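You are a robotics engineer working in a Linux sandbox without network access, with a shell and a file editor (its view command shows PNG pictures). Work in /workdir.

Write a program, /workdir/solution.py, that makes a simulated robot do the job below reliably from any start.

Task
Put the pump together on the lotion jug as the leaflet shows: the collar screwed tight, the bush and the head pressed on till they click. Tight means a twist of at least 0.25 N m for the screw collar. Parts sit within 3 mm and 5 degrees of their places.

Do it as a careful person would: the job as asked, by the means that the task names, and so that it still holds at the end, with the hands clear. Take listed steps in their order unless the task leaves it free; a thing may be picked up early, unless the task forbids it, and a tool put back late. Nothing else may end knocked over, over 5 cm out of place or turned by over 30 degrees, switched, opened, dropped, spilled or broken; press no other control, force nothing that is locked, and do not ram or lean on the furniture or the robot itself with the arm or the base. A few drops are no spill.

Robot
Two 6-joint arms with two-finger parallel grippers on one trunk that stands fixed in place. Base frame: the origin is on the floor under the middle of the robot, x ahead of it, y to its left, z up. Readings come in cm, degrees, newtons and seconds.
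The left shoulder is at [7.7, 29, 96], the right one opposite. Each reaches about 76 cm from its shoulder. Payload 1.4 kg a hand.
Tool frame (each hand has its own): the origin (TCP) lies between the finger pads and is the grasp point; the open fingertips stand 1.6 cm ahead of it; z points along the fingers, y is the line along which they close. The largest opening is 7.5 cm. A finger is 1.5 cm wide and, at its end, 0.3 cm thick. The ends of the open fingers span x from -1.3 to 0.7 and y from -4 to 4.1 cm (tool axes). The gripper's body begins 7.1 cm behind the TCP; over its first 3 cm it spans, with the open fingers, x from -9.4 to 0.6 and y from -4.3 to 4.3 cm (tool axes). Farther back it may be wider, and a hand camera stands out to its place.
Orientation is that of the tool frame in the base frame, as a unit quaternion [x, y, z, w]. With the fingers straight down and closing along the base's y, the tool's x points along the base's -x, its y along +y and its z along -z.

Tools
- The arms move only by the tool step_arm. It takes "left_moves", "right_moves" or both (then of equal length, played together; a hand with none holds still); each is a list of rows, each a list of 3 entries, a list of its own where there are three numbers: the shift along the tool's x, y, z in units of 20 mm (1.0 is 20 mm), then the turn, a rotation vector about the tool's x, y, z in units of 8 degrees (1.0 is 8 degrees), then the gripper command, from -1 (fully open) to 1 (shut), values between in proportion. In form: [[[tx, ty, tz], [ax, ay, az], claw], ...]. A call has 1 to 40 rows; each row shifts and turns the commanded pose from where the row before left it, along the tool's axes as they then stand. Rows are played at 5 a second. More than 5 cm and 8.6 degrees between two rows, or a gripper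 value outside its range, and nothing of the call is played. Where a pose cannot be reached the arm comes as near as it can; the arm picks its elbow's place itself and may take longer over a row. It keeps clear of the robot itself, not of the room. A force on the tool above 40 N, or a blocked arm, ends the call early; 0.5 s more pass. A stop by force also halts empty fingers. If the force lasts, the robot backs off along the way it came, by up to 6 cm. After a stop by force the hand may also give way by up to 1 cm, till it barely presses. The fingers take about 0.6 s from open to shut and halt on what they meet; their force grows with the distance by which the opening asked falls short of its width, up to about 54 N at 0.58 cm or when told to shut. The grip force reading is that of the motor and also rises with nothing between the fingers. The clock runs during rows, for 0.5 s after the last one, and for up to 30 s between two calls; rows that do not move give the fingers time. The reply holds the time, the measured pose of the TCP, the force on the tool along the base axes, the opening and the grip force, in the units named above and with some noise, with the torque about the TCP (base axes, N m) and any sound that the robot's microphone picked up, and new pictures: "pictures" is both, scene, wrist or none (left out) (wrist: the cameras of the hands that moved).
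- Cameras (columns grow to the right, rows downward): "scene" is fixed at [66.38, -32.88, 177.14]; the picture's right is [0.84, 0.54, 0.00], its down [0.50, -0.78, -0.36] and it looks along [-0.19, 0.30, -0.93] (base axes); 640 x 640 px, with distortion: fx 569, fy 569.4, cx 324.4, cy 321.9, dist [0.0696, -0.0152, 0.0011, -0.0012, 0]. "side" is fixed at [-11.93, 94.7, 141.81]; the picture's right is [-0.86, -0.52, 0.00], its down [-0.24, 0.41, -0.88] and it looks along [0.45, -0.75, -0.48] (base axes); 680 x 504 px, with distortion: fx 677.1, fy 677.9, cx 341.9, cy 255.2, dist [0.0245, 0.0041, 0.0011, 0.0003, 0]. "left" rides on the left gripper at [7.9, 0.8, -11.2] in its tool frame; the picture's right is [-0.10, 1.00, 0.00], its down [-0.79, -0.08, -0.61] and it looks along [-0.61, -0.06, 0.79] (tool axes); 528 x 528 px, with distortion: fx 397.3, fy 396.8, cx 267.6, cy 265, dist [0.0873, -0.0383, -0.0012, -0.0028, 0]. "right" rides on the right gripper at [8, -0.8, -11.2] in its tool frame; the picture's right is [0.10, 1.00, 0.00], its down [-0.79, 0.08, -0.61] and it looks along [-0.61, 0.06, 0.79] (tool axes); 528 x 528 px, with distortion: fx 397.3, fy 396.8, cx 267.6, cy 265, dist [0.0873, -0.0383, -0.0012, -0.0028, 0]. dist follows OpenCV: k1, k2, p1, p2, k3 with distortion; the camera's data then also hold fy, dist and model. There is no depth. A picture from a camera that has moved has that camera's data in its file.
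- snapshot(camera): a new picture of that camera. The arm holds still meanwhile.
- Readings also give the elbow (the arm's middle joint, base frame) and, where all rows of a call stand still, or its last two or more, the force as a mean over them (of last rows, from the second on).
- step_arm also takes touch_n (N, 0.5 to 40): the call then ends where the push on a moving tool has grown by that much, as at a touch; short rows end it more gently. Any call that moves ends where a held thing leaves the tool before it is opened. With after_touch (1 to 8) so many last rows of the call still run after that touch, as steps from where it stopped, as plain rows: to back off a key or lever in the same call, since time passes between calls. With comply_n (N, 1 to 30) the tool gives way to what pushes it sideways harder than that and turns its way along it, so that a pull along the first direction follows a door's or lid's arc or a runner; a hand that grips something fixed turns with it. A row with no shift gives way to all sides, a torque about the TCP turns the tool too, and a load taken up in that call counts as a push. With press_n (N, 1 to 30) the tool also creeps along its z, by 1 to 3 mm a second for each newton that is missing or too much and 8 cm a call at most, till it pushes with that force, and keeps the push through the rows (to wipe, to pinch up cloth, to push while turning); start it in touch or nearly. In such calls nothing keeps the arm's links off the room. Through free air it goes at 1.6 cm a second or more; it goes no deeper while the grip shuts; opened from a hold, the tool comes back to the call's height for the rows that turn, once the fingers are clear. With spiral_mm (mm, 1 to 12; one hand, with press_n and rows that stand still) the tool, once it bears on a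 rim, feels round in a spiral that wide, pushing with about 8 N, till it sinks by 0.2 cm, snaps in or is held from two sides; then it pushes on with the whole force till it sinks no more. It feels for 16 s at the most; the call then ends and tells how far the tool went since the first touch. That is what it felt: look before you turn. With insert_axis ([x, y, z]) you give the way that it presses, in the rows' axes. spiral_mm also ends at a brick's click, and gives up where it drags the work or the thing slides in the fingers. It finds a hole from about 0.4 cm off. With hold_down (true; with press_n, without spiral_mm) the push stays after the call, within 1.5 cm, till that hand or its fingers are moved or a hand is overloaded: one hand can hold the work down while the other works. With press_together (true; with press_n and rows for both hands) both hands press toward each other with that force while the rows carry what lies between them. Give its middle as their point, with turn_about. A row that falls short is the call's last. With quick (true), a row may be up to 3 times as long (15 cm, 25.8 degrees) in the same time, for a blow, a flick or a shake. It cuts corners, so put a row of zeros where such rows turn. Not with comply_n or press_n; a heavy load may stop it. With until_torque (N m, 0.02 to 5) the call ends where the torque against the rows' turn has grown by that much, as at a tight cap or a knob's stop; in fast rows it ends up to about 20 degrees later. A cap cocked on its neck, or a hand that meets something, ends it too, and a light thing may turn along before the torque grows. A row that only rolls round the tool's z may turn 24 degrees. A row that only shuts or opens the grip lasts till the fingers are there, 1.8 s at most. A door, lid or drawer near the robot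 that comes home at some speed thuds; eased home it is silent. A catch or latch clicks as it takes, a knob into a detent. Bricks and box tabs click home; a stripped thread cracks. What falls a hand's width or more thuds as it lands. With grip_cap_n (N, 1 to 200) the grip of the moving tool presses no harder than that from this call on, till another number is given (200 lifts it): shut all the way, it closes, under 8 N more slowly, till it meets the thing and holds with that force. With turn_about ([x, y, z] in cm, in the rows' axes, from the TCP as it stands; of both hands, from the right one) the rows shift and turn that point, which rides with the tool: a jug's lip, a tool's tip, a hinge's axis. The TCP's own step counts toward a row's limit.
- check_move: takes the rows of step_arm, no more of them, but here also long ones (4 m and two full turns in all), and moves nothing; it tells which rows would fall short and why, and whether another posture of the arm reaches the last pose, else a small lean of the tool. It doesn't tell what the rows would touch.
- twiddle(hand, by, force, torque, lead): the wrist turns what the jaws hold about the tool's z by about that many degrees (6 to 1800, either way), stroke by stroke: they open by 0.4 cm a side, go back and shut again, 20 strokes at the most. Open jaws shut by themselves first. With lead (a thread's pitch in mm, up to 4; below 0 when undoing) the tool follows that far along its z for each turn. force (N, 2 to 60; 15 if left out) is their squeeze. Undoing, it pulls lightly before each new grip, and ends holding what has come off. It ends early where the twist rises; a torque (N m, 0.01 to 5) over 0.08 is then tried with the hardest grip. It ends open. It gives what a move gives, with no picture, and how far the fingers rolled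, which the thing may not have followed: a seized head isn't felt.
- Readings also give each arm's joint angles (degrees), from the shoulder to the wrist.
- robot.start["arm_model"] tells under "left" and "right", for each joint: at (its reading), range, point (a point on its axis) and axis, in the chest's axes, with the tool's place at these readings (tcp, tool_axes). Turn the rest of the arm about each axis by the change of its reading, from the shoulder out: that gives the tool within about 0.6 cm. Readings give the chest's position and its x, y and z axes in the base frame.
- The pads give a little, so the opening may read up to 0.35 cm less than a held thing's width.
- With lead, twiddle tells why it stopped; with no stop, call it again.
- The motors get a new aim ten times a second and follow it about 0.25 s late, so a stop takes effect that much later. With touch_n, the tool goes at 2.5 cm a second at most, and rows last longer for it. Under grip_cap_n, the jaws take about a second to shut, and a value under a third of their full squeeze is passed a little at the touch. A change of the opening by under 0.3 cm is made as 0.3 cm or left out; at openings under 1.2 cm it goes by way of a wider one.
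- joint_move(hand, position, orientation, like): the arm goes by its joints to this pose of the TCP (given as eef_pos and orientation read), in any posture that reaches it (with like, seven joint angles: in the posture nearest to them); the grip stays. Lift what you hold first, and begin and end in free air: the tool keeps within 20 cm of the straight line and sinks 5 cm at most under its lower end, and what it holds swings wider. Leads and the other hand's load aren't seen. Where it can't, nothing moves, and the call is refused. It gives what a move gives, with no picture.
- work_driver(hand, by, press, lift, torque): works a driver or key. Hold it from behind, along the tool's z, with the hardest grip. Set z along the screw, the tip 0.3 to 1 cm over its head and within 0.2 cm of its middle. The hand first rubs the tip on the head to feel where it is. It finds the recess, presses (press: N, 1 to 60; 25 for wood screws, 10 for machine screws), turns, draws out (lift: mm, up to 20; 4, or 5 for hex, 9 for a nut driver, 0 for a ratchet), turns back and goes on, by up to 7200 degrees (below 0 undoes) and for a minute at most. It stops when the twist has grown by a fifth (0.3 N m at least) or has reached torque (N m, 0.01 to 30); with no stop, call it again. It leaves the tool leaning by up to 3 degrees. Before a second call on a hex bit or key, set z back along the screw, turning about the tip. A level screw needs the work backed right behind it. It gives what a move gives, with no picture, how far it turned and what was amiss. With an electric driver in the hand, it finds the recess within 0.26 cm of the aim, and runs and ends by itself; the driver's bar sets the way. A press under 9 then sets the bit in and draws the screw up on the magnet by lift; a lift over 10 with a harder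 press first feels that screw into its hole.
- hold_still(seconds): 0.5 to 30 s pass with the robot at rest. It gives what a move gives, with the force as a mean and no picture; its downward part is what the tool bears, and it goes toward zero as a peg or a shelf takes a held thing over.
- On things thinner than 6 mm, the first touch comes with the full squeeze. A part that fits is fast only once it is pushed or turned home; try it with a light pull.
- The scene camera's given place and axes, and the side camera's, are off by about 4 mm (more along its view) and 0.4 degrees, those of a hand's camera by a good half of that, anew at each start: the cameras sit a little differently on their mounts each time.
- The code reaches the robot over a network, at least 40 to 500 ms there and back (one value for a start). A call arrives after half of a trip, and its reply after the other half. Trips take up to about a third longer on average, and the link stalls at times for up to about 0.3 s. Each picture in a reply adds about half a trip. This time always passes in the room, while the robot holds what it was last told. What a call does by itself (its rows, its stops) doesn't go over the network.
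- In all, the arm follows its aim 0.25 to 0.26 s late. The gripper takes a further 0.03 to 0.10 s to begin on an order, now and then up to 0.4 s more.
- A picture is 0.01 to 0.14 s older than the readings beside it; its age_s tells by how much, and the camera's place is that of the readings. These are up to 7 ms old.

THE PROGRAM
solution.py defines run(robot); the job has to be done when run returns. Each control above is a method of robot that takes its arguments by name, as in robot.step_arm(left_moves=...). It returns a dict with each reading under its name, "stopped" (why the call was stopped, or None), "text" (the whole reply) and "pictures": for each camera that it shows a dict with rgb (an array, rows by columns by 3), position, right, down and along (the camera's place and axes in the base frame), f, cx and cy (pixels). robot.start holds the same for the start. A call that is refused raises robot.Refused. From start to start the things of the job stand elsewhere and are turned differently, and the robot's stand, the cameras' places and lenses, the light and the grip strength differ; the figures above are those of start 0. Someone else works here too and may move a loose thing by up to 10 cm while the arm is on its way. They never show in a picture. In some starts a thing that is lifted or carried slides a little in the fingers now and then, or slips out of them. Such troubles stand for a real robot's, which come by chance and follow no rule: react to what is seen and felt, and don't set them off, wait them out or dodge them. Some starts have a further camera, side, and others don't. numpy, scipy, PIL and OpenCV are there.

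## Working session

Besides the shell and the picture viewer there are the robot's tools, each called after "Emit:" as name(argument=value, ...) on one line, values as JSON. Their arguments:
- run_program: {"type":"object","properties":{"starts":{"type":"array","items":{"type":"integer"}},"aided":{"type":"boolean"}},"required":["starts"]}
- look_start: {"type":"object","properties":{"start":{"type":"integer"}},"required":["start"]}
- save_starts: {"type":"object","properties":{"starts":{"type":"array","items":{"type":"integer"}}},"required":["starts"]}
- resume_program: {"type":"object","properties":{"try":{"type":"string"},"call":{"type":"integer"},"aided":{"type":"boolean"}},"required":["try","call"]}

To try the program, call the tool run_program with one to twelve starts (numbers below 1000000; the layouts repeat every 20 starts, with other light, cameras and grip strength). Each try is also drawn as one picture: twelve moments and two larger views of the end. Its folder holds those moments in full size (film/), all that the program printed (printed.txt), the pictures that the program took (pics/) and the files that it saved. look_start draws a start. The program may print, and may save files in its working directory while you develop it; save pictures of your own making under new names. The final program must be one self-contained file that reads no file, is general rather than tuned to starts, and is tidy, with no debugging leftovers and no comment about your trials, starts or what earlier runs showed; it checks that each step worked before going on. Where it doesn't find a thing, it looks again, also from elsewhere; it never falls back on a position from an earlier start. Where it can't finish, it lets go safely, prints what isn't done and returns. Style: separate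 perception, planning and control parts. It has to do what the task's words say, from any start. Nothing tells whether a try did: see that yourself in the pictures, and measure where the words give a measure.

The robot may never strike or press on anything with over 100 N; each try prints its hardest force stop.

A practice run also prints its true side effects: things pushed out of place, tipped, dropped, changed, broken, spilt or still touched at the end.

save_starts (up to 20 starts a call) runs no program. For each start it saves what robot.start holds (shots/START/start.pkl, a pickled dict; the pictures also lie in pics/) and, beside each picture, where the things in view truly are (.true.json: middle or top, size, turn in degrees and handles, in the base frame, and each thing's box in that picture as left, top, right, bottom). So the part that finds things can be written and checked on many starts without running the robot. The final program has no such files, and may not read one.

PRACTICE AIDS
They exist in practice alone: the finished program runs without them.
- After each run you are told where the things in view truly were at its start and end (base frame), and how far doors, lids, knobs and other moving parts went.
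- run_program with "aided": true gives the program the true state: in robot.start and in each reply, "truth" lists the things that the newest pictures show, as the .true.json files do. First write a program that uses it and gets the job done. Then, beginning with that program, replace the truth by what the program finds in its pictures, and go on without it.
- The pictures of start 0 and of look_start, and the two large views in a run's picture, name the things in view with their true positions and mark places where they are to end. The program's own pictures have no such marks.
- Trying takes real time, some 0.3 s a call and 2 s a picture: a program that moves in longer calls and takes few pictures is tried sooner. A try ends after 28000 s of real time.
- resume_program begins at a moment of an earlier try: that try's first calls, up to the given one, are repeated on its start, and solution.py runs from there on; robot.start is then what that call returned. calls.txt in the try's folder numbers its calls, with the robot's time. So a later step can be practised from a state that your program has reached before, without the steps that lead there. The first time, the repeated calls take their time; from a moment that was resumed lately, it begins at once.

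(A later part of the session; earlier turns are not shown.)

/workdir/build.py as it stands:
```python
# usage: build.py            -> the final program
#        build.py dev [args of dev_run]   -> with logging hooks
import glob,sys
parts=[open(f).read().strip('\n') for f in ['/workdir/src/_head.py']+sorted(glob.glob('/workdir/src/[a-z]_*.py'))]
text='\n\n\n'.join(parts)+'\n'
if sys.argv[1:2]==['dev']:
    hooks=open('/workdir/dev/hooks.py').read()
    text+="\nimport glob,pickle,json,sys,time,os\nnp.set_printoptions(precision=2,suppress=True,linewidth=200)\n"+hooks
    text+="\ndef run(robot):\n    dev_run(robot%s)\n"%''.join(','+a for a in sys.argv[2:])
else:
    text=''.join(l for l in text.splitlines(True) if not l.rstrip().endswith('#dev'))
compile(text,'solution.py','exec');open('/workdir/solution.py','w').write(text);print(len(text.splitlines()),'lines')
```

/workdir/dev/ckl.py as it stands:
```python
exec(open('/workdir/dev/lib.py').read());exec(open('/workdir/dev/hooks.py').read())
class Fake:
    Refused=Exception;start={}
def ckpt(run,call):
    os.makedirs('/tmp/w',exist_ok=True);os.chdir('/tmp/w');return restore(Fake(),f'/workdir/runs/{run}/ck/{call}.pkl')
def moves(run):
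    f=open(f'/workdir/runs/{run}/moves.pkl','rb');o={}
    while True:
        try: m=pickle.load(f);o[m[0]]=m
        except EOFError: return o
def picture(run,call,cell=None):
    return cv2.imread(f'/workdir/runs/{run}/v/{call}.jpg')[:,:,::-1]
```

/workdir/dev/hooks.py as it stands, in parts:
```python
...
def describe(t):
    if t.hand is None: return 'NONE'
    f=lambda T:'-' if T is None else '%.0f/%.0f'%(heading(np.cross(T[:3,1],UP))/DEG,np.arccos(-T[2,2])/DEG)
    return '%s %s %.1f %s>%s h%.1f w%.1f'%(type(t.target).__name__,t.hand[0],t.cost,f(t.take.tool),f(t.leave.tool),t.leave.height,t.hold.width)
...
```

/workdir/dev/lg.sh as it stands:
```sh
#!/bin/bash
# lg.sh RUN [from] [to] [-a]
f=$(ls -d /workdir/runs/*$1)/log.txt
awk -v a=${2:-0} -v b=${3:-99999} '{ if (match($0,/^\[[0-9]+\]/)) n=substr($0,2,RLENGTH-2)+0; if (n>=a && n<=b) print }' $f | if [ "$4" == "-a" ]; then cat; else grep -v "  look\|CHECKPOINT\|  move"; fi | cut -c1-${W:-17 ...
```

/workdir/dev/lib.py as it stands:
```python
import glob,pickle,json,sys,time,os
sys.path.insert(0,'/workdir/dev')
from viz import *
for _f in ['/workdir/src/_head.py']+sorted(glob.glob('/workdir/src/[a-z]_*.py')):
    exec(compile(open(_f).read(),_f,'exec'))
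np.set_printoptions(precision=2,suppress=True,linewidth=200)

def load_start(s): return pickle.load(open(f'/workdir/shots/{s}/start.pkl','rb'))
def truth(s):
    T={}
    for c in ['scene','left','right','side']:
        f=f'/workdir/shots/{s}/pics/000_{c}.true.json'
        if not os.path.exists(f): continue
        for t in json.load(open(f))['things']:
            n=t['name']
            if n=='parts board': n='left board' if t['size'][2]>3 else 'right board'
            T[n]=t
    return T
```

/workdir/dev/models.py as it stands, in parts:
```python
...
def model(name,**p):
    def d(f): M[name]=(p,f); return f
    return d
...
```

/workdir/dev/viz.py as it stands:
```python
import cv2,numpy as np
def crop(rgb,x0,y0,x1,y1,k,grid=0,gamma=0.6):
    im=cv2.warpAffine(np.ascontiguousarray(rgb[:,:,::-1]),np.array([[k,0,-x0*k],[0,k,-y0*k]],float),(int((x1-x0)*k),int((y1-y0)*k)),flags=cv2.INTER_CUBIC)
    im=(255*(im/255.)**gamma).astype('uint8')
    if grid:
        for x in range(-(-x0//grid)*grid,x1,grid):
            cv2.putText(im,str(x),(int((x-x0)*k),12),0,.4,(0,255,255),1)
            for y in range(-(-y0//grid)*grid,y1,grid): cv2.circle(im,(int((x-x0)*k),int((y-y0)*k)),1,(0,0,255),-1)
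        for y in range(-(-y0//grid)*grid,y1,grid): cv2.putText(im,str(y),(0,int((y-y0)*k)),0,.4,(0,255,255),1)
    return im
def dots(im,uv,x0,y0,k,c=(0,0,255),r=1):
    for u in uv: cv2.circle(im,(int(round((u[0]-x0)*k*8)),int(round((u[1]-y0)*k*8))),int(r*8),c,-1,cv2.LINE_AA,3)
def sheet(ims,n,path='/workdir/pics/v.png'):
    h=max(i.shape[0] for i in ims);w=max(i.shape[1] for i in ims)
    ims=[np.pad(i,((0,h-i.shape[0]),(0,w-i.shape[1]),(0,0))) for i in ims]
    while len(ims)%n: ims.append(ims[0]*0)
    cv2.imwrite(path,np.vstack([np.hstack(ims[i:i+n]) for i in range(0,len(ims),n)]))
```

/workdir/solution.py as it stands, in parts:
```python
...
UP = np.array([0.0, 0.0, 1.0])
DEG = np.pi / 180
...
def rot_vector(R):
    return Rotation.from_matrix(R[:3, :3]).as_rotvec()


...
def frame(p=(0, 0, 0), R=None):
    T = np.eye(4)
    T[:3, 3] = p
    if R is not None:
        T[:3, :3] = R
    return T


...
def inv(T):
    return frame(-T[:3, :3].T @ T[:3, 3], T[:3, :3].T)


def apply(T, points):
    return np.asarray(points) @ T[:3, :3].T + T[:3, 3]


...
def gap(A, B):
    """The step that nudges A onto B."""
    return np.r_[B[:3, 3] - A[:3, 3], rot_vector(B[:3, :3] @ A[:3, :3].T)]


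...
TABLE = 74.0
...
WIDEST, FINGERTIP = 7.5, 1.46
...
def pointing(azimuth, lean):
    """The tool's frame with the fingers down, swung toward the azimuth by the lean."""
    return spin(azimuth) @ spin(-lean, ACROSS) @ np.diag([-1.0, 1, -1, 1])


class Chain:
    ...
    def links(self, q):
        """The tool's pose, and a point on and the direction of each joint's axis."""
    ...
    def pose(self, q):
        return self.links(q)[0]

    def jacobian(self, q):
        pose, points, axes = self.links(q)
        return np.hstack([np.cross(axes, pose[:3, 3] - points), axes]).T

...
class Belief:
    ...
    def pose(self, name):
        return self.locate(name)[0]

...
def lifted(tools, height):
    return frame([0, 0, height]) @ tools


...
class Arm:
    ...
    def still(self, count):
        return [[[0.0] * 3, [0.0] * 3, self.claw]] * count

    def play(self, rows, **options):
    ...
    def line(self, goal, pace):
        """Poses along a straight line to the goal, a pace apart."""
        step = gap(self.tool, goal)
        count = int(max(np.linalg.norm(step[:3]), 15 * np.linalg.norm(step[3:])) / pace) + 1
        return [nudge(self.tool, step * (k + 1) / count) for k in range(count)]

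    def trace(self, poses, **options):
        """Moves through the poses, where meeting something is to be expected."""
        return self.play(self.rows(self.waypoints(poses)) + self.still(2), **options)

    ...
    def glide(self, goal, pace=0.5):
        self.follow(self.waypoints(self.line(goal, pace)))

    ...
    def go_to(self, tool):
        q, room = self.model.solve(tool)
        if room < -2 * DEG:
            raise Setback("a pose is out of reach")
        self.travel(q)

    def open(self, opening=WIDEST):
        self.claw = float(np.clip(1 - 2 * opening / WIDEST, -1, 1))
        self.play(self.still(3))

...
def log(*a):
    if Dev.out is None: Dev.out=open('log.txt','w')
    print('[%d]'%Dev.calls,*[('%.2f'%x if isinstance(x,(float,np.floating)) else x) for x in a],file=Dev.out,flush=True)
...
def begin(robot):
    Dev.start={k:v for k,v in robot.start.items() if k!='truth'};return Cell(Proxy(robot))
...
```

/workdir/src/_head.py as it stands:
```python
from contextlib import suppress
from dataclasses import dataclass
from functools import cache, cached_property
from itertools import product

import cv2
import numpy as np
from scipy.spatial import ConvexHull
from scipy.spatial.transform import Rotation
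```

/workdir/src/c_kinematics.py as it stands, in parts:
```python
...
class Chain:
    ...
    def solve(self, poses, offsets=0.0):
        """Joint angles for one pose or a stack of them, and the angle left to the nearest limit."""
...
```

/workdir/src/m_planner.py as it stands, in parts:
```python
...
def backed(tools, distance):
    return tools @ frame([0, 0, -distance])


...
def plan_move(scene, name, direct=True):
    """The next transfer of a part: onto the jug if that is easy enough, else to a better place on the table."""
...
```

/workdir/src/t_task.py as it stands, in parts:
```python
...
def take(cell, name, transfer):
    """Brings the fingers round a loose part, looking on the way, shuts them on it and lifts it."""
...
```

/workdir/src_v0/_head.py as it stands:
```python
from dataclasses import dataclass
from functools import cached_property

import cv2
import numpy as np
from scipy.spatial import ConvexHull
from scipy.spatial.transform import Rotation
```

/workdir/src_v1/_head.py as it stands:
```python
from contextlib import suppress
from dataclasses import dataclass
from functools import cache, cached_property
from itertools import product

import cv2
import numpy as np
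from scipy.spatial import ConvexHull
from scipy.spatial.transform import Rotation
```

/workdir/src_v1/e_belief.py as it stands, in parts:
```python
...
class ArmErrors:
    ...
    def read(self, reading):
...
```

```bash
cd /workdir; cp -r src src_v2; python - <<'EOF'
import json
d=json.load(open('start0/pics/000_scene.true.json')) if __import__('os').path.exists('start0/pics/000_scene.true.json') else None
import glob
print(glob.glob('shots/0/*'),glob.glob('shots/0/pics/*'))
d=json.load(open(glob.glob('shots/0/**/*scene.true.json',recursive=True)[0]))
for t in (d['things'] if isinstance(d,dict) else d): print(t.get('name'),t.get('centre') or t.get('top'),t.get('size'))
EOF
cat > dev/exp_press.py <<'EOF'
def run(robot):
    cell=begin(robot);arm=cell.arms['right'];ch=arm.model.chain
    K=np.array([300,300,300,10,10,10.])
    arm.open(0)
    for spot,az,lean in (((29,-10),40,15),((55,-54),-25,42)):
        T=frame([*spot,TABLE+3.5])@pointing(az*DEG,lean*DEG)
        arm.go_to(lifted(T,12));arm.glide(T)
        r=arm.trace(arm.line(lifted(T,-4),0.2),touch_n=5);log('touch',r['stopped'],r['right_force'])
        r=arm.play(arm.still(4));q0=arm.model.q.copy();aim0=arm.aim.copy()
        tool,points,axes=ch.links(q0);p=apply(tool,[0.6,0,FINGERTIP])
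        unitq=np.sum(np.cross(p-points,-UP)*axes,1)/100
        log('lever',unitq*100,'q0',q0/DEG,'F0',r['right_mean force'])
        for F in (5,10,15,20,25,30,20,10,0):
            rows=[]
            for a in np.linspace(arm.aim,aim0+F*unitq/K,4)[1:]:
                ch_=inv(ch.pose(arm.aim))@ch.pose(a);arm.aim=a
                rows.append([(ch_[:3,3]/2).tolist(),(rot_vector(ch_)/(8*DEG)).tolist(),arm.claw])
            r=arm.play(rows+arm.still(4));q=arm.model.q
            w=np.r_[np.array(r.get('right_mean force',r['right_force']))/100,r['right_ft_torque']]
            tau=-ch.jacobian(q).T@w
            log(F,r['stopped'],'F',w[:3]*100,'M',w[3:],'q-q0',(q-q0)/DEG,'aim-q',(arm.aim-q)/DEG,'tau',tau,'tcp',gap(tool,ch.pose(q))[:3])
            if r['stopped']: break
        arm.glide(lifted(arm.tool,12))
EOF
python build.py dev; cat dev/exp_press.py >> solution.py
```

```text
['shots/0/start.pkl', 'shots/0/pics'] ['shots/0/pics/000_scene.png', 'shots/0/pics/000_left.json', 'shots/0/pics/000_left.png', 'shots/0/pics/000_side.true.json', 'shots/0/pics/000_scene.json', 'shots/0/pics/000_scene.true.json', 'shots/0/pics/000_right.true.json', 'shots/0/pics/000_right.png', 'shots/0/pics/000_left.true.json', 'shots/0/pics/000_side.json', 'shots/0/pics/000_right.json', 'shots/0/pics/000_side.png']
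neck gasket [40.5, 14.1, 75.7] [4.4, 4.4, 0.3]
pump barrel [53.3, 12.4, 76.5] [4.4, 4.4, 12.1]
steel ball [49.6, 34.1, 75.5] [1.4, 1.4, 1.4]
pump spring [34.6, 32.7, 77.0] [2.5, 2.5, 4.5]
pump piston [44.9, 29.1, 78.3] [2.6, 2.6, 7.0]
blue ball [36.7, -37.3, 75.4] [1.2, 1.2, 1.2]
lock clip [62.8, -36.6, 75.0] [2.6, 3.3, 2.0]
guide bush [47.0, -24.0, 75.7] [3.2, 3.2, 1.8]
screw collar [53.6, -18.5, 75.9] [5.4, 5.4, 2.3]
pump head [43.3, -40.1, 76.2] [3.8, 7.5, 2.8]
parts board [47.0, 21.5, 76.1] [25.6, 25.6, 4.2]
lotion jug [47.5, -3.0, 80.9] [10.4, 10.4, 11.5]
jug holder [47.5, -3.0, 75.5] [15.0, 15.0, 3.0]
parts board [45.4, -29.6, 75.0] [25.6, 25.6, 2.0]
2660 lines
```

```bash
cd /workdir; sed -i 's/((29,-10),40,15)/((36,-50),-35,15)/' dev/exp_press.py; python build.py dev; cat dev/exp_press.py >> solution.py
```

```text
2660 lines
```

Emit:
run_program(starts=[0], aided=true)

```text
start 0: the program ran to its end; ended at 74 s after 29 calls; force stops 0; side effects: none; picture: runs/025_start0/film.png
truly, at the start (base frame, cm): neck gasket middle [40.5, 14.1, 75.7], turned -87.0 degrees; pump barrel middle [53.3, 12.4, 76.5], turned 94.0 degrees; steel ball middle [49.6, 34.1, 75.5], turned -85.0 degrees; pump spring middle [34.6, 32.7, 77.0], turned -92.0 degrees; pump piston middle [44.9, 29.1, 78.3], turned 63.0 degrees; blue ball middle [36.7, -37.3, 75.4], turned -35.0 degrees; lock clip middle [62.8, -36.6, 75.0], turned 19.0 degrees; guide bush middle [47.0, -24.0, 75.7], turned 98.0 degrees; screw collar middle [53.6, -18.5, 75.9], turned 55.0 degrees; pump head middle [43.3, -40.1, 76.2], turned -123.0 degrees; parts board middle [47.0, 21.5, 76.1], turned -87.0 degrees; lotion jug middle [47.5, -3.0, 80.9], turned -90.0 degrees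; jug holder middle [47.5, -3.0, 75.5], turned -90.0 degrees; parts board middle [45.4, -29.6, 75.0], turned -83.0 degrees
truly, at the end (base frame, cm): neck gasket middle [40.5, 14.1, 75.7], turned -87.0 degrees; pump barrel middle [53.3, 12.4, 76.5], turned 94.0 degrees; steel ball middle [49.6, 34.1, 75.5], turned -85.0 degrees; pump spring middle [34.6, 32.7, 77.0], turned -92.0 degrees; pump piston middle [44.9, 29.1, 78.3], turned 63.0 degrees; blue ball middle [36.7, -37.3, 75.4], turned -35.0 degrees; lock clip middle [62.8, -36.6, 75.0], turned 19.0 degrees; guide bush middle [47.0, -24.0, 75.7], turned 98.0 degrees; screw collar middle [53.6, -18.5, 75.9], turned 55.0 degrees; pump head middle [43.3, -40.1, 76.2], turned -123.0 degrees; parts board middle [45.4, -29.6, 75.0], turned -83.0 degrees; parts board middle [47.0, 21.5, 76.1], turned -87.0 degrees; lotion jug middle [47.5, -3.0, 80.9], turned -90.0 degrees; jug holder middle [47.5, -3.0, 75.5], turned -90.0 degrees
```

```bash
cd /workdir; W=330 dev/lg.sh 025_start0
```

```text
[4] STOPPED stopped in row 11 (right hand): the force on the tool changed by as much as was asked; the commanded pose now lies on the row's line, as far along as the tool got
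[4] touch stopped in row 11 (right hand): the force on the tool changed by as much as was asked; the commanded pose now lies on the row's line, as far along as the tool got [0.1, 1.6, 4.3]
[5] lever [ 0.   33.91 19.51  1.73 -0.1   0.03] q0 [-33.78  33.04 115.9   16.13  90.68   1.25] F0 [-0.93, 1.02, 1.86]
[6] 5 None F [ 1.05 -1.14  8.85] M [ 0.05  0.07 -0.02] q-q0 [ 0.2   0.06  0.04  0.01  0.05 -0.06] aim-q [-0.08  0.25  0.21  0.41  0.04  0.03] tau [ 0.15  3.23  2.29  0.45 -0.07 -0.  ] tcp [ 0.01  0.12 -0.05]
[7] 10 None F [-1.37  0.76 11.55] M [0.04 0.02 0.03] q-q0 [0.17 0.17 0.02 0.04 0.09 0.02] aim-q [-0.05  0.46  0.42  0.88 -0.02 -0.04] tau [ 0.02  3.57  1.56 -0.21 -0.01  0.03] tcp [-0.03  0.12 -0.11]
[8] 15 None F [-0.61  0.91 16.68] M [ 0.    0.03 -0.02] q-q0 [-0.01  0.25  0.1  -0.    0.09 -0.05] aim-q [ 0.13  0.71  0.53  1.42 -0.05  0.04] tau [-0.13  5.43  2.79  0.03  0.03 -0.03] tcp [-0.15  0.06 -0.18]
[9] 20 None F [ 0.2  -0.63 22.8 ] M [ 0.11  0.09 -0.02] q-q0 [ 0.28  0.3   0.28 -0.14  0.17  0.01] aim-q [-0.16  0.98  0.53  2.05 -0.16 -0.01] tau [ 0.17  7.69  4.49  0.39 -0.07 -0.  ] tcp [-0.14  0.25 -0.27]
[10] 25 None F [ 0.01  0.08 26.33] M [ 0.05  0.03 -0.02] q-q0 [ 0.1   0.71 -0.13  0.7   0.14 -0.08] aim-q [ 0.02  0.89  1.13  1.71 -0.16  0.09] tau [-0.01  8.8   4.93  0.3  -0.01 -0.02] tcp [-0.37  0.27 -0.4 ]
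[11] 30 None F [ 0.53 -0.69 27.59] M [ 0.04  0.02 -0.03] q-q0 [ 0.27  1.02 -0.04  0.79  0.19  0.05] aim-q [-0.15  0.9   1.23  2.11 -0.24 -0.04] tau [ 0.13  9.36  5.46  0.49 -0.07 -0.01] tcp [-0.49  0.47 -0.61]
[12] 20 None F [ 0.8  -0.05 23.74] M [ 0.05  0.12 -0.01] q-q0 [ 0.04  0.78 -0.6   1.    0.1  -0.03] aim-q [ 0.08  0.5   1.41  0.91 -0.09  0.03] tau [-0.14  8.05  4.71  0.38  0.01 -0.01] tcp [-0.22  0.14 -0.29]
[13] 10 None F [ 0.07  0.26 15.74] M [-0.01  0.07 -0.03] q-q0 [ 0.07  0.49 -0.39  0.46  0.17  0.02] aim-q [ 0.05  0.14  0.83  0.46 -0.11 -0.04] tau [-0.06  5.29  2.97  0.19 -0.03 -0.02] tcp [-0.07  0.04 -0.17]
[14] 0 None F [ 1.23 -0.67  6.25] M [0.04 0.06 0.  ] q-q0 [ 0.2   0.24 -0.44  0.54  0.13  0.04] aim-q [-0.08 -0.26  0.51 -0.61 -0.01 -0.08] tau [-0.05  2.34  1.74  0.38  0.01 -0.  ] tcp [ 0.06  0.07 -0.01]
[18] STOPPED stopped in row 10 (right hand): the force on the tool changed by as much as was asked; the commanded pose now lies on the row's line, as far along as the tool got
[18] touch stopped in row 10 (right hand): the force on the tool changed by as much as was asked; the commanded pose now lies on the row's line, as far along as the tool got [-0.4, 0.3, 5.3]
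[19] lever [ 0.   53.37 33.05 13.53  0.08  0.04] q0 [-26.3   50.34  92.7   -5.53  89.3   -1.36] F0 [-2.49, 1.47, 5.22]
[20] 5 None F [-0.23 -0.04  6.42] M [0.   0.05 0.03] q-q0 [-0.05  0.15 -0.05  0.19 -0.06  0.06] aim-q [ 0.15  0.4   0.25  3.8   0.13 -0.  ] tau [ 0.05  3.3   1.96  0.74 -0.01  0.04] tcp [-0.09  0.01 -0.15]
[21] 10 None F [ 0.    0.13 13.17] M [ 0.01 -0.04  0.02] q-q0 [-0.05  0.27  0.02  0.6   0.05 -0.04] aim-q [0.15 0.8  0.49 7.27 0.05 0.1 ] tau [-0.08  6.93  4.24  1.69  0.06 -0.  ] tcp [-0.32  0.08 -0.39]
[22] 15 None F [ 0.31 -0.39 17.72] M [-0.03 -0.1   0.03] q-q0 [0.02 0.41 0.14 0.84 0.23 0.04] aim-q [ 0.07  1.16  0.7  10.9  -0.11  0.04] tau [0.09 9.46 5.91 2.41 0.   0.03] tcp [-0.5   0.2  -0.64]
[23] 20 None F [ 3.4  -1.95 20.26] M [-0.02 -0.07  0.02] q-q0 [ 0.03  0.71 -0.18  1.69  0.29 -0.04] aim-q [ 0.06  1.37  1.33 13.92 -0.15  0.12] tau [ 0.11 11.43  7.92  3.37 -0.02  0.03] tcp [-0.7   0.28 -0.92]
[24] 25 None F [ 6.53 -3.26 21.8 ] M [-0.06 -0.18  0.01] q-q0 [-0.04  0.82  0.28  1.38  0.37  0.08] aim-q [ 0.13  1.77  1.18 18.11 -0.2   0.02] tau [ 0.   13.03  9.75  4.37  0.02  0.01] tcp [-0.94  0.31 -1.21]
[25] 30 None F [10.55 -5.25 20.95] M [-0.07 -0.22  0.01] q-q0 [-0.03  1.26  0.15  1.81  0.41  0.02] aim-q [ 0.12  1.84  1.63 21.55 -0.22  0.09] tau [ 0.   13.57 11.16  5.22  0.03  0.01] tcp [-1.15  0.41 -1.62]
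[26] 20 None F [ 0.78 -0.42 20.84] M [-0.08 -0.2  -0.04] q-q0 [-0.02  0.69 -0.1   1.64  0.26 -0.08] aim-q [ 0.12  1.4   1.25 13.97 -0.11  0.16] tau [ 0.06 11.25  7.12  2.94 -0.01 -0.03] tcp [-0.74  0.25 -0.93]
[27] 10 None F [-0.78  0.6  11.38] M [-0.04 -0.06 -0.04] q-q0 [-0.15  0.26 -0.05  0.77  0.2   0.05] aim-q [ 0.25  0.8   0.57  7.09 -0.1   0.02] tau [-0.06  5.85  3.37  1.31  0.   -0.03] tcp [-0.39 -0.03 -0.38]
[28] 0 None F [-1.83  0.95  4.16] M [0.05 0.06 0.02] q-q0 [ 0.06  0.1  -0.29  0.31  0.16 -0.03] aim-q [ 0.03 -0.06  0.18 -0.19 -0.11  0.07] tau [-0.04  1.72  0.52  0.04  0.04 -0.  ] tcp [ 0.04 -0.01  0.  ]
```

```bash
cd /workdir
W=200 dev/lg.sh 024_start5 | grep -v TRUTH | sed -n '1,200p' | awk 'NR>20' | head -90; grep -m3 "robot's body\|hand out of reach" runs/024_start5/replies.txt | cut -c1-40,560-1500
```

```text
[52] opening 0.27 0.30
[54] barrel OnTable l 4.4 ->-54/30 h0.0 w0.4
[62] barrel OnJug l 2.4 36/44>79/40 h4.0 w3.2
[70] grasp error [ 0.12  0.23  0.16  0.02 -0.41  0.33]
[71] opening 3.12 3.20
[73] barrel OnJug l 1.6 ->80/40 h4.6 w3.2
[81] miss [0.06 0.24 0.  ] turn 0.42 height -0.08
[85] miss [0.17 0.14 0.  ] turn 0.56 height -0.14
[89] miss [0.13 0.15 0.  ] turn 0.93 height 0.04
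[93] miss [ 0.01 -0.01  0.  ] turn 0.16 height -0.03
[94] down False [-0.05  0.08  0.  ] -0.09
[95] down at 4.46
[99]   on jug barrel False ['0.35/320 0.31/320 0.37/320 0.25/320 0.29/320 0.33/320 0.41/320 0.28/320 0.41/320 0.29/320', '0.40/259 0.37/263 0.18/291 0.36/287 0.16/277 0.14/298 0.12/300 0.21/315 0.21/3
[102]   on jug barrel False ['0.44/281 0.45/288 0.31/297 0.21/300 0.28/291 0.32/298 0.26/293 0.37/316 0.35/313 0.43/318 0.43/318 0.39/320']
[105]   on jug barrel True ['0.83/320 0.83/320 0.40/303 0.83/320 0.67/316 0.13/304 0.10/299 0.14/313 0.15/316 0.13/320 0.13/320 0.19/320']
[105] rests barrel height 0.06 miss [-0.05  0.17  0.  ] turn 0.22
[105] steel ball OnJug l 0.6 20/10>-30/20 h7.9 w1.4
[109] SETBACK steel ball the steel ball is not where it was
[117]   found steel ball [37.61 40.61 75.5 ] tilt 0 support 0.70
[117] steel ball OnJug l 0.3 20/0>-30/20 h7.9 w1.4
[124] grasp error [-0.   -0.02  0.08  0.09 -0.09 -0.09]
[125] opening 1.29 1.40
[127] steel ball OnJug l 0.3 ->-30/20 h8.2 w1.4
[135] miss [0.02 0.11 0.  ] turn 0.00 height -0.18
[139]   on jug steel ball False ['0.00/0', '0.00/0']
[139] rests steel ball height 0.00 miss [ 0. -0.  0.] turn 0.00
[139] spring OnJug l 2.6 -99/40>79/50 h4.8 w2.5
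[148] grasp error [-0.11 -0.04 -0.01  0.02  0.21 -0.09]
[149] opening 2.36 2.50
[151] spring OnJug l 1.4 ->76/50 h5.3 w2.5
[160] miss [0.21 0.11 0.  ] turn 0.52 height 0.00
[164] miss [0.08 0.08 0.  ] turn 0.28 height -0.23
[165] down False [0.2  0.52 0.  ] 1.36
[166] down False [0.16 0.44 0.  ] 1.36
[167] down False [0.05 0.35 0.  ] 1.35
[169] down at 6.89
[169] SETBACK spring the spring met something on its way down
[172] spring OnJug l 1.4 ->78/50 h5.3 w2.5
[181] miss [0.15 0.02 0.  ] turn 0.31 height -0.05
[185] miss [0.14 0.03 0.  ] turn 0.33 height -0.06
[189] miss [0.11 0.18 0.  ] turn 0.47 height 0.03
[193] miss [0.04 0.1  0.  ] turn 0.35 height -0.09
[194] down False [0.16 0.52 0.  ] 1.44
[195] down False [0.06 0.41 0.  ] 1.42
[196] down False [-0.   0.3  0. ] 1.43
[198] down at 6.93
[198] SETBACK spring the spring met something on its way down
[201] spring OnJug l 1.5 ->82/51 h5.3 w2.5
[210] miss [0.29 0.16 0.  ] turn 0.38 height -0.12
[214] miss [0.19 0.14 0.  ] turn 0.07 height -0.17
[218] miss [0.08 0.11 0.  ] turn 0.33 height 0.06
[219] down False [0.09 0.42 0.  ] 1.47
[220] down False [-0.    0.32  0.  ] 1.48
[221] down False [-0.07  0.19  0.  ] 1.46
[223] down at 6.95
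[223] SETBACK spring the spring met something on its way down
[226] spring OnTable l 3.5 ->-38/35 h0.0 w2.5
[235] spring OnTable l 3.7 -38/50>-140/40 h0.0 w2.5
[243] grasp error [ 0.08  0.05  0.01  0.01 -0.01  0.17]
[244] opening 2.36 2.50
[246] spring OnJug l 0.8 ->79/38 h4.8 w2.5
[254] miss [ 0.23 -0.    0.  ] turn 0.05 height -0.01
[258] miss [ 0.19 -0.06  0.  ] turn 0.32 height -0.01
[262] miss [0.01 0.07 0.  ] turn 0.19 height -0.11
[263] down False [0.02 0.02 0.  ] 0.01
[264] down at 4.75
[268]   on jug spring True ['0.59/140 0.62/176 0.58/256 0.57/237 0.61/246 0.56/320 0.53/320 0.46/320 0.43/320 0.51/320 0.45/320', '0.00/0 0.00/0 0.35/122 0.00/0 0.00/0 0.33/129 0.41/133 0.26/166 0.30/
[268] rests spring height 0.41 miss [ 0.23 -0.11  0.  ] turn 3.21
[268] piston OnJug l 0.1 10/20>-30/20 h0.2 w1.8
[277] grasp error [-0.22  0.05 -0.12 -0.22  0.23  0.07]
[278] opening 1.67 1.80
[280] piston OnJug l 0.0 ->-30/20 h0.2 w1.8
[288] miss [-0.03  0.04  0.  ] turn 0.03 height -0.07
[289] down False [-0.05 -0.12  0.  ] -0.22
[290] down at 0.04
[294]   on jug piston True ['0.76/192 0.74/203', '0.78/139 0.76/141']
[294] rests piston height 0.01 miss [-0.02  0.03  0.  ] turn 0.06
[294] bush OnJug l 1.5 -170/30>-31/40 h0.7 w3.2
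[297] SETBACK bush the arm has fallen short of a pose
[299] bush OnJug l 1.5 -170/30>-31/40 h0.7 w3.2
[301] SETBACK bush the arm has fallen short of a pose
[303] bush OnJug l 1.5 -170/30>-31/40 h0.7 w3.2
[305] SETBACK bush the arm has fallen short of a pose
[307] bush OnJug l 1.5 -170/30>-31/40 h0.7 w3.2
[309] SETBACK bush the arm has fallen short of a pose
[311] bush OnJug l 1.5 -170/30>-31/40 h0.7 w3.2
[313] SETBACK bush the arm has fallen short of a pose
[315] bush OnJug l 1.5 -170/30>-31/40 h0.7 w3.2
[317] SETBACK bush the arm has fallen short of a pose
[319] bush OnJug l 1.5 -170/30>-31/40 h0.7 w3.2
[297] step_arm {'left_moves': 33, 'pictught_orientation: [0.125, 0.987, 0.001, 0.105] | right_force: [-1.5, 0.3, -0.9] | right_ft_torque: [-0.04, 0.02, -0.03] | right_grip_width: 7.49 | right_grasp_force: 0.1 | right_joint angles: [-34.4, -1.0, 0.0, 99.4, 70.9, 84.5, -19.4] | right_elbow: [7.3, -30.9, 122.39] | left joints allow a turn about the tool's z of: [30.0, -200.0] | chest position: [0.01, -0.01, 96.0] | chest axes: [[1.0, 0.0, 0.0], [0.0, 1.0, 0.0], [0.0, 0.0, 1.0]]
[301] step_arm {'left_moves': 5, 'picturorientation: [0.125, 0.987, 0.001, 0.105] | right_force: [-1.2, 0.9, -0.9] | right_ft_torque: [-0.05, -0.03, -0.03] | right_grip_width: 7.49 | right_grasp_force: 0.0 | right_joint angles: [-34.4, -0.9, 0.0, 99.4, 70.9, 84.5, -19.4] | right_elbow: [7.3, -30.9, 122.39] | left joints allow a turn about the tool's z of: [30.0, -200.0] | chest position: [0.01, -0.01, 96.0] | chest axes: [[1.0, 0.0, 0.0], [0.0, 1.0, 0.0], [0.0, 0.0, 1.0]]
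[305] step_arm {'left_moves': 5, 'pictur_orientation: [0.125, 0.987, 0.001, 0.105] | right_force: [-0.8, 1.0, -0.4] | right_ft_torque: [-0.04, -0.01, -0.01] | right_grip_width: 7.49 | right_grasp_force: 0.1 | right_joint angles: [-34.4, -0.9, 0.0, 99.3, 70.9, 84.5, -19.4] | right_elbow: [7.3, -30.9, 122.39] | left joints allow a turn about the tool's z of: [30.0, -200.0] | chest position: [0.01, -0.01, 96.0] | chest axes: [[1.0, 0.0, 0.0], [0.0, 1.0, 0.0], [0.0, 0.0, 1.0]]
```

```bash
cd /workdir; grep -E "^\[(297|301)\]" runs/024_start5/replies.txt | tr '|' '\n' | grep -v "right_\|chest\|force\|torque" | cut -c1-400; cat > dev/t9.py <<'EOF'
exec(open('/workdir/dev/ckl.py').read())
cell=ckpt('024_start5',294);sc=cell.scene
t=plan_move(sc,'bush');print(describe(t),sc.pose('bush'))
a=sc.arms['left']
for T in (t.take.tool,backed(t.take.tool,5)):
    q,room=a.solve(T);print(q/DEG,room/DEG);tool,P,A=a.chain.links(q);print(tool,P)
print(a.chain.limits/DEG)
EOF
OMP_NUM_THREADS=1 python dev/t9.py
```

```text
[297] step_arm {'left_moves': 33, 'pictures': 'none'} time: 667.9 
 left_eef_pos: [29.07, -17.14, 82.62] 
 left_orientation: [0.948, 0.209, 0.226, 0.075] 
 left_grip_width: 4.67 
 left_joint angles: [76.2, 57.5, 0.0, 63.1, 49.6, 115.8, -81.2] 
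 left_elbow: [11.8, 6.41, 110.2] 
 left hand out of reach, approached as far as the arm can: row 30 (row 30: the arm would meet the robot's body; short by 1.6 cm and 5.0 degrees) 
 left joints allow a turn about the tool's z of: [30.0, -200.0] 
[301] step_arm {'left_moves': 5, 'pictures': 'none'} time: 673.0 
 left_eef_pos: [29.07, -17.18, 82.57] 
 left_orientation: [0.949, 0.208, 0.227, 0.075] 
 left_grip_width: 4.67 
 left_joint angles: [76.2, 57.6, 0.0, 63.1, 49.4, 115.9, -81.4] 
 left_elbow: [11.8, 6.41, 110.2] 
 left hand out of reach, approached as far as the arm can: row 1 (row 1: the arm would meet the robot's body; short by 1.4 cm and 4.0 degrees) 
 left joints allow a turn about the tool's z of: [30.0, -200.0] 
OnJug l 1.5 -170/30>-31/40 h0.7 w3.2 [[ -0.36   0.11  -0.93  28.7 ]
 [ -0.07  -0.99  -0.09 -20.56]
 [ -0.93   0.03   0.36  75.48]
 [  0.     0.     0.     1.  ]]
[ 77.43  67.41  58.96  43.94 116.65 -90.46] 16.804184526533742
[[  0.86   0.21   0.47  28.68]
 [  0.26  -0.96  -0.05 -19.37]
 [  0.44   0.16  -0.88  76.44]
 [  0.     0.     0.     1.  ]] [[  6.01  29.99  91.91]
 [  6.45  28.04  96.  ]
 [ 11.74   4.25 106.14]
 [ 16.82 -18.48  96.44]
 [ 17.94 -23.49  89.82]
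 [ 18.74 -19.87  86.04]]
[ 80.02  60.64  61.9   49.08 117.16 -87.59] 19.159380505398847
[[  0.86   0.21   0.47  26.28]
 [  0.26  -0.96  -0.05 -18.88]
 [  0.45   0.16  -0.88  80.81]
 [  0.     0.     0.     1.  ]] [[  6.01  29.99  91.91]
 [  6.36  28.02  96.  ]
 [ 10.33   5.36 108.94]
 [ 14.48 -18.16 100.81]
 [ 15.34 -23.07  94.07]
 [ 16.32 -19.39  90.39]]
[[-148.  -88.    2.  -88.    2. -118.]
 [ 173.  118.  156.   88.  178.  118.]]
```

```bash
cd /workdir; cat dev/show.py; W=330 dev/lg.sh 024_start5 158 170 -a; python dev/show.py 024_start5 -n 3 -k 2 163 164 169
```

```text
# usage: show.py RUN [-k scale] [-b x0,y0,x1,y1] [-n cols] [-raw] calls...
import sys,glob,pickle;sys.path.insert(0,'/workdir/dev')
from viz import *
a=sys.argv[1:];run=glob.glob('/workdir/runs/*%s'%a.pop(0))[0] if not a[0].startswith('/') else a.pop(0)
k=1.3;b=(130,40,410,330);n=3;raw=False;ims=[]
while a:
    x=a.pop(0)
    if x=='-k': k=float(a.pop(0))
    elif x=='-b': b=tuple(map(int,a.pop(0).split(',')))
    elif x=='-n': n=int(a.pop(0))
    elif x=='-raw': raw=True
    elif x=='-dots': raw=False
    else:
        im=crop(cv2.imread(f'{run}/v/{x}.jpg')[:,:,::-1],*b,k);src,d=pickle.load(open(f'{run}/v/{x}.pkl','rb'))
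        if not raw:
            for nm,(ok,uv) in d.items(): dots(im,uv,b[0],b[1],k,(0,255,0) if ok else (0,255,255) if ok is None else (0,0,255),0.5)
        cv2.putText(im,x+' '+src,(2,12),0,.45,(255,255,255),1);ims.append(im)
sheet(ims,min(n,len(ims)))
[159]   look left holder 0.97/2/132, right board 0.94/1/320, jug 0.69/1/201, gasket? 0.71/0/55, barrel 0.68/0/155, spring 0.54/0/320, spring 0.55/5/320, blue ball? 0.78/0/9, clip 0.79/0/32, head 0.88/1/150
[160]   look right left board 0.77/0/320, leaflet 0.64/1/124, jug 0.54/3/320, jug 0.53/0/320, gasket? 0.47/2/129, barrel 0.73/1/274, spring 0.42/1/320, piston 0.66/0/230
[160] miss [0.21 0.11 0.  ] turn 0.52 height 0.00
[163]   look left holder 0.94/1/165, right board 0.92/1/320, jug 0.77/2/214, gasket? 0.71/2/47, barrel 0.69/0/148, spring 0.53/0/320, spring 0.55/5/320, clip 0.87/0/22, head 0.88/1/124
[164]   look right left board 0.77/1/320, leaflet 0.66/1/122, jug 0.53/2/320, jug 0.53/0/320, gasket? 0.49/2/129, barrel 0.72/0/272, spring? 0.38/1/320, piston 0.71/0/230
[164] miss [0.08 0.08 0.  ] turn 0.28 height -0.23
[165] down False [0.2  0.52 0.  ] 1.36
[166] down False [0.16 0.44 0.  ] 1.36
[167] down False [0.05 0.35 0.  ] 1.35
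[169]   look left holder 0.94/23/108, right board 0.93/23/320, jug 0.73/0/156, gasket? 0.78/4/33, barrel 0.70/2/139, spring 0.56/3/320, spring 0.57/5/320, bush? 0.33/0/44, bush? 0.35/5/57, blue ball? 0.53/0/13, clip 0.85/8/113, head 0.90/1/174
[169] down at 6.89
[169] SETBACK spring the spring met something on its way down
```

View /workdir/pics/v.png

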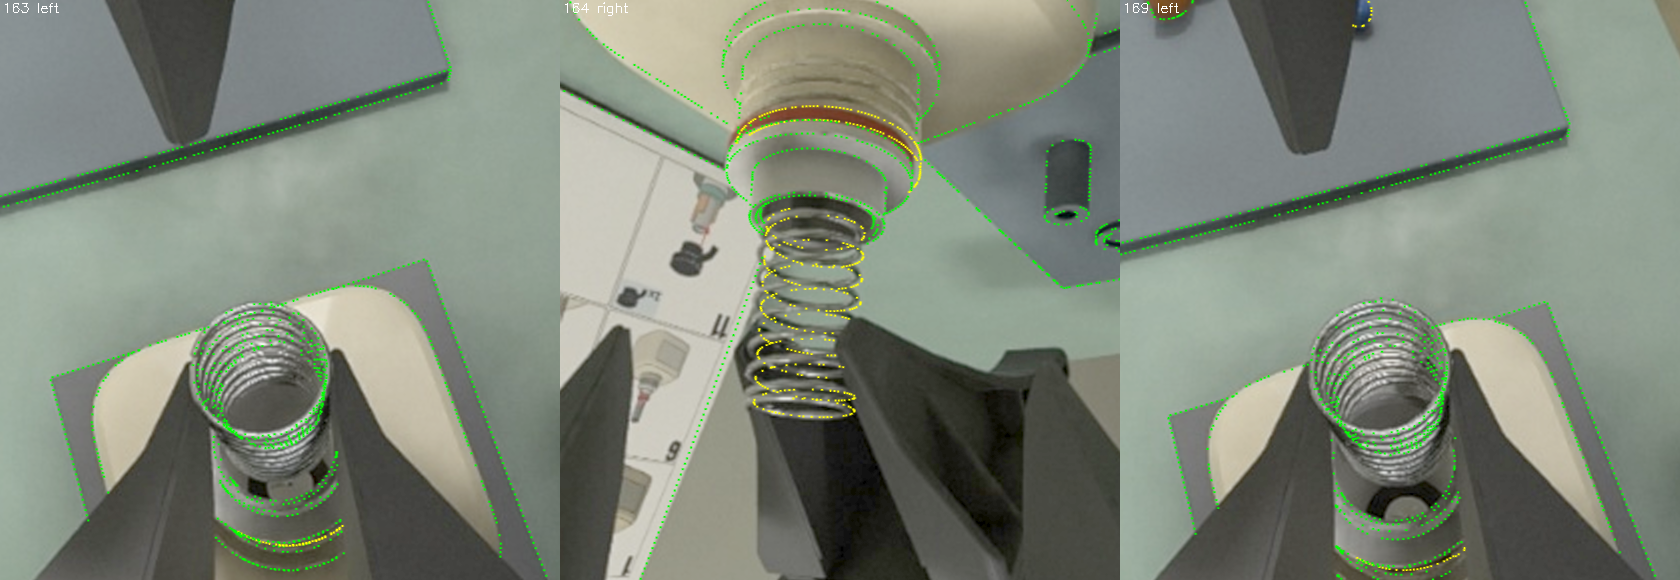

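```bash
cd /workdir; for s in 1 2 3 5 8 11 16 19; do echo "== $s"; W=120 dev/lg.sh 024_start$s | grep -E "barrel On|spring On|down |SETBACK|rests (barrel|spring)" | awk '/piston|bush/{exit} {print}' | sed -E 's/SETBACK [a-z]+ the//; s/  +/ /g; s/OnJug/J/; s/OnTable/T/' | grep -v STOPPED | tr '\n' ';' | cut -c1-1500; echo; done
```

```text
== 1
[48] barrel J l 2.7 -18/4>-40/80 h3.4 w3.2;[60] barrel J l 2.2 ->-40/80 h4.0 w3.2;[83] down True [-0.54 0.45 0. ] 1.93;[84] down at 6.20;[84] barrel met something on its way down;[87] barrel J l 2.2 ->-40/81 h4.0 w3.2;[97] down False [-0.53 0.28 0. ] 1.56;[98] down False [-0.38 0.18 0. ] 1.47;[99] down False [-0.06 -0.08 0. ] 0.81;[102] down at 5.02;[107] rests barrel height 0.21 miss [-0.01 0.04 0. ] turn 1.17;[131] spring J l 1.1 1/40>-40/40 h4.8 w2.5;[143] spring J l 0.7 ->-41/39 h5.3 w2.5;[152] down False [-0.01 0.21 0. ] 0.36;[153] down at 5.73;[157] rests spring height 0.00 miss [ 0. -0. 0.] turn 0.00;[181] down False [ 0.07 -0.09 0. ] 0.12;[182] down at 0.39;[219] down False [ 0.1 -0.18 0. ] -0.04;[220] down at 1.21;[263] down False [-0.02 0.09 0. ] -0.06;[264] down at 0.99;

== 2
[41] barrel J l 4.0 -60/15>0/80 h3.4 w3.2;[53] barrel J l 2.7 ->0/80 h4.0 w3.2;[70] down False [ 0.07 -0.15 0. ] -0.05;[71] down at 4.13;[75] rests barrel height 0.06 miss [-0.09 0.07 0. ] turn 0.93;[99] spring J l 0.4 1/10>-41/10 h4.8 w2.5;[111] spring J l 0.3 ->-38/9 h5.3 w2.5;[124] down False [-0.02 -0.29 0. ] 0.01;[125] down at 5.22;[129] rests spring height 0.00 miss [0. 0. 0.] turn 0.00;[153] down False [ 0.03 -0.1 0. ] -0.17;[154] down at -0.03;[202] down False [ 0.12 -0.19 0. ] -0.08;[203] down at 1.23;[246] down False [ 0.23 -0.05 0. ] -0.07;[247] down at 1.00;[408] down False [ 0.1 -0.12 0. ] 0.01;[409] down at 0.15;[447] down True [-0.3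 0.14 0. ] 0.66;[448] down at 1.16;[448] head met something on its way down;[468] down False [-0.18 0.11 0. ] 0.23;[469] down at 0.72;

== 3
[48] barrel T l 6.7 -9/42>-30/6 h0.0 w0.3;[60] barrel T l 4.5 ->-30/6 h0.0 w0.3;[68] barrel J l 3.2 56/10>-40/80 h3.4 w3.2;[77] SETBACK barrel stopped in row 6 (left hand): the held thing left the tool; the commanded pose is now the measured o;[83] barrel J l 3.6 57/11>-40/80 h3.4 w3.2;[91] fingers did not shut on the barrel;[95] barrel J l 3.6 57/11>-40/80 h3.4 w3.2;[105] barrel J l 2.3 ->-50/82 h4.0 w3.2;[114] down False [ 0.06 -0.15 0. ] -0.00;[116] down at 4.24;[121] rests barrel height 0.06 miss [0.02 0.02 0. ] turn 1.52;[145] spring J l 0.7 -46/30>-40/30 h4.8 w2.5;[157] spring J l 0.1 ->-45/31 h4.8 w2.5;[170] down False [-0.01 -0.06 0. ] 0.28;[171] down at 5.41;[175] rests spring height -0.00 miss [ 0. -0. 0.] turn 0.00;[204] down False [ 0.07 -0.11 0. ] -0.25;[205] down at 0.04;[234] down False [ 0.01 -0.13 0. ] -0.10;[235] down at 0.61;[290] down False [-0.01 -0.01 0. ] 0.13;[291] down at 1.16;[462] down False [ 0.03 -0.11 0. ] 0.21;[463] down at 0.42;[488] down False [-0.06 -0.11 0. ] 0.39;[489] down at 0.89;

== 5
[42] barrel T l 7.1 73/40>-42/30 h0.0 w0.3;[54] barrel T l 4.4 ->-54/30 h0.0 w0.4;[62] barrel J l 2.4 36/44>79/40 h4.0 w3.2;[73] barrel J l 1.6 ->80/40 h4.6 w3.2;[94] down False [-0.05 0.08 0. ] -0.09;[95] down at 4.46;[105] rests barrel height 0.06 miss [-0.05 0.17 0. ] turn 0.22;[109] SETBACK steel ball the steel ball is not where it was;[139] spring J l 2.6 -99/40>79/50 h4.8 w2.5;[151] spring J l 1.4 ->76/50 h5.3 w2.5;[165] down False [0.2 0.52 0. ] 1.36;[166] down False [0.16 0.44 0. ] 1.36;[167] down False [0.05 0.35 0. ] 1.35;[169] down at 6.89;[169] spring met something on its way down;[172] spring J l 1.4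 ->78/50 h5.3 w2.5;[194] down False [0.16 0.52 0. ] 1.44;[195] down False [0.06 0.41 0. ] 1.42;[196] down False [-0. 0.3 0. ] 1.43;[198] down at 6.93;[198] spring met something on its way down;[201] spring J l 1.5 ->82/51 h5.3 w2.5;[219] down False [0.09 0.42 0. ] 1.47;[220] down False [-0. 0.32 0. ] 1.48;[221] down False [-0.07 0.19 0. ] 1.46;[223] down at 6.95;[223] spring met something on its way down;[226] spring T l 3.5 ->-38/35 h0.0 w2.5;[235] spring T l 3.7 -38/50>-140/40 h0.0 w2.5;[246] spring J l 0.8 ->79/38 h4.8 w2.5;[263] down False [0.02 0.02 0. ] 0.01;[264] down at 4.75;[268] rests spring height 0.41 miss [ 0.23 -0.11 0. ] turn 3.21;[289] down False [-0.05 -0.12 0. ] -0.22;[290] down at 0.04;

== 8
[49] barrel T l 11.6 60/46>0/26 h0.0 w1.0;[61] barrel T l 4.5 ->-0/23 h0.0 w1.0;[69] barrel J l 2.9 -3/4>-41/80 h3.4 w3.2;[79] barrel J l 1.9 ->-41/81 h3.4 w3.6;[102] down True [-0.73 0.4 0. ] 2.70;[104] down at 6.24;[104] barrel met something on its way down;[107] barrel J l 2.4 ->-61/86 h3.4 w3.2;[125] down True [-0.37 0.39 0. ] 2.35;[127] down at 5.88;[127] barrel met something on its way down;[130] barrel J l 2.5 ->-61/86 h3.4 w3.2;[148] down True [-0.22 0.33 0. ] 2.30;[150] down at 5.91;[150] barrel met something on its way down;[153] barrel T l 4.3 ->-0/8 h0.0 w3.2;[162] barrel T l 4.8 0/6>0/6 h0.0 w3.2;[173] barrel J l 3.6 ->-81/91 h4.0 w3.2;[190] down False [-0.19 0.03 0. ] 1.37;[191] down False [-0.12 -0.09 0. ] 0.64;[192] down False [ 0.01 -0.06 0. ] 0.52;[193] down at 4.70;[197] rests barrel height -0.00 miss [0.05 0.06 0. ] turn 0.92;[221] spring J l 0.8 -4/40>-40/40 h4.8 w2.5;[233] spring J l 0.2 ->-33/41 h4.8 w2.5;[242] down False [0.14 0.05 0. ] -0.09;[243] down at 4.80;[247] rests spring height 2.76 miss [ 0.08 -0.32 0. ] turn 5.82;[247] spring does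 not sit right;[249] spring J r 5.5 38/39>29/40 h4.8 w2.5;[255] spring cannot be made out;[334] rests spring height 0.00 miss [0. 0. 0.] turn 0.00;[363] down False [-0.06 -0.14 0. ] -0.01;[364] down at 0.30;[388] down False [0.07 0.14 0. ] -0.10;[389] down at 0.43;[433] down False [-0.03 -0.1 0. ] -0.17;[434] down at 0.96;[588] down False [-0.03 -0.09 0. ] 0.03;[589] down at 0.06;[615] head does not lie as it seemed

== 11
[51] barrel J l 3.5 -55/26>80/60 h3.4 w3.2;[63] barrel J l 2.2 ->80/61 h3.4 w3.2;[81] down True [0.07 0.34 0. ] 2.38;[82] down at 5.84;[82] barrel met something on its way down;[85] barrel J l 2.2 ->81/61 h3.4 w3.2;[103] down False [ 0.03 -0.05 0. ] 0.15;[104] down at 3.54;[108] rests barrel height 0.00 miss [ 0.01 -0.09 0. ] turn 0.55;[131] spring J l 3.1 16/31>80/60 h4.8 w2.5;[143] spring J l 1.8 ->82/59 h4.8 w2.5;[160] down False [0.28 0.42 0. ] 1.88;[161] down False [0.19 0.38 0. ] 1.93;[162] down False [0.04 0.17 0. ] 1.91;[164] down at 6.75;[164] spring met something on its way down;[167] spring J l 2.3 ->79/60 h5.3 w2.5;[185] down False [0.15 0.32 0. ] 1.44;[186] down False [0.1 0.26 0. ] 1.44;[187] down False [-0.05 0.13 0. ] 1.40;[189] down at 6.71;[189] spring met something on its way down;[192] spring J l 2.1 ->80/60 h5.3 w2.5;[214] down False [0.03 0.01 0. ] 0.16;[215] down at 5.40;[219] rests spring height 0.50 miss [0. 0. 0.] turn 0.00;[219] spring does not sit right;[221] spring T r 9.2 30/30>10/30 h0.0 w2.5;[227] spring cannot be made out;[304] rests spring height 0.00 miss [0. 0. 0.] turn 0.00;[337] down False [ 0.01 -0.25 0. ] -0.13;[338] down at 0.18;[362] down False [-0.12 -0.06 0. ] 0.06;[363] down at 0.78;[407] down False [0.1 0.06 0. ] -0.10;[408] down at 1.00;

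== 16
[46] barrel T l 5.1 36/19>24/26 h0.0 w3.2;[58] barrel T l 4.6 ->25/27 h0.0 w3.2;[59] SETBACK barrel stopped in row 24 (left hand): the held thing left the tool; the commanded pose is now the measured ;[65] barrel J l 2.9 25/4>-70/80 h3.4 w3.2;[75] barrel J l 2.6 ->-70/80 h4.6 w3.2;[84] down False [-0.23 0.42 0. ] 1.07;[85] down False [-0.07 0.26 0. ] 0.88;[86] down False [-0.03 0.07 0. ] 0.78;[88] down at 5.58;[92] rests barrel height -0.05 miss [-0.05 -0.05 0. ] turn 0.69;[116] spring J l 0.4 -3/20>-40/20 h4.8 w2.5;[127] spring J l 0.1 ->-38/20 h4.8 w2.5;[140] down False [ 0.1 -0.16 0. ] -0.18;[141] down at 4.60;[145] rests spring height 0.00 miss [0. 0. 0.] turn 0.00;[193] down False [ 0.18 -0.02 0. ] -0.22;[194] down at 0.07;[227] down False [ 0. -0.11 0. ] 0.05;[228] down at 0.75;[271] down False [ 0.06 -0.13 0. ] 0.01;[272] down at 0.96;

== 19
[39] gasket does not sit right;[65] barrel J l 5.9 -129/20>-39/80 h3.4 w3.2;[77] barrel J l 2.2 ->-49/81 h4.0 w3.2;[94] down True [-0.45 0.56 0. ] 1.99;[95] down at 6.25;[95] barrel met something on its way down;[98] barrel J l 2.3 ->-49/82 h4.0 w3.2;[116] down True [-0.17 0.31 0. ] 1.88;[117] down at 6.01;[117] barrel met something on its way down;[120] barrel J l 2.4 ->-49/84 h4.0 w3.2;[134] down False [ 0.1 -0.03 0. ] -0.00;[136] down at 4.03;[140] rests barrel height 0.06 miss [-0.02 -0.02 0. ] turn 1.91;[164] spring J r 0.8 47/40>21/40 h4.8 w2.5;[176] spring J r 0.4 ->18/39 h5.3 w2.5;[193] down False [0.08 0.09 0. ] -0.12;[194] down at 5.21;[198] rests spring height 0.00 miss [0. 0. 0.] turn 0.00;[227] down False [0.1 0.01 0. ] -0.13;[228] down at 0.08;[252] down False [-0.03 0. 0. ] -0.05;[253] down at 0.65;[303] down False [-0. -0.07 0. ] -0.02;[304] down at 0.98;[466] down False [0.08 0.03 0. ] 0.04;[467] down at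 0.18;[496] down True [-0.25 -0.14 0. ] 1.01;[497] down at 1.47;[497] head met something on its way down;[509] down False [-0.24 -0.08 0. ] 0.42;[510] down at 0.97;[516] SETBACK head a move was refused: row 2 steps farther than a row can; nothing moved;[522] head does not sit right;[561] down False [-1. -0.36 0. ] 1.44;[562] down False [-1. -0.26 0. ] 1.46;[563] down False [-0.81 -0.12 0. ] 1.52;[565] down at 2.23;[565] head met something on its way down;[583] arm has fallen short of a pose;
```

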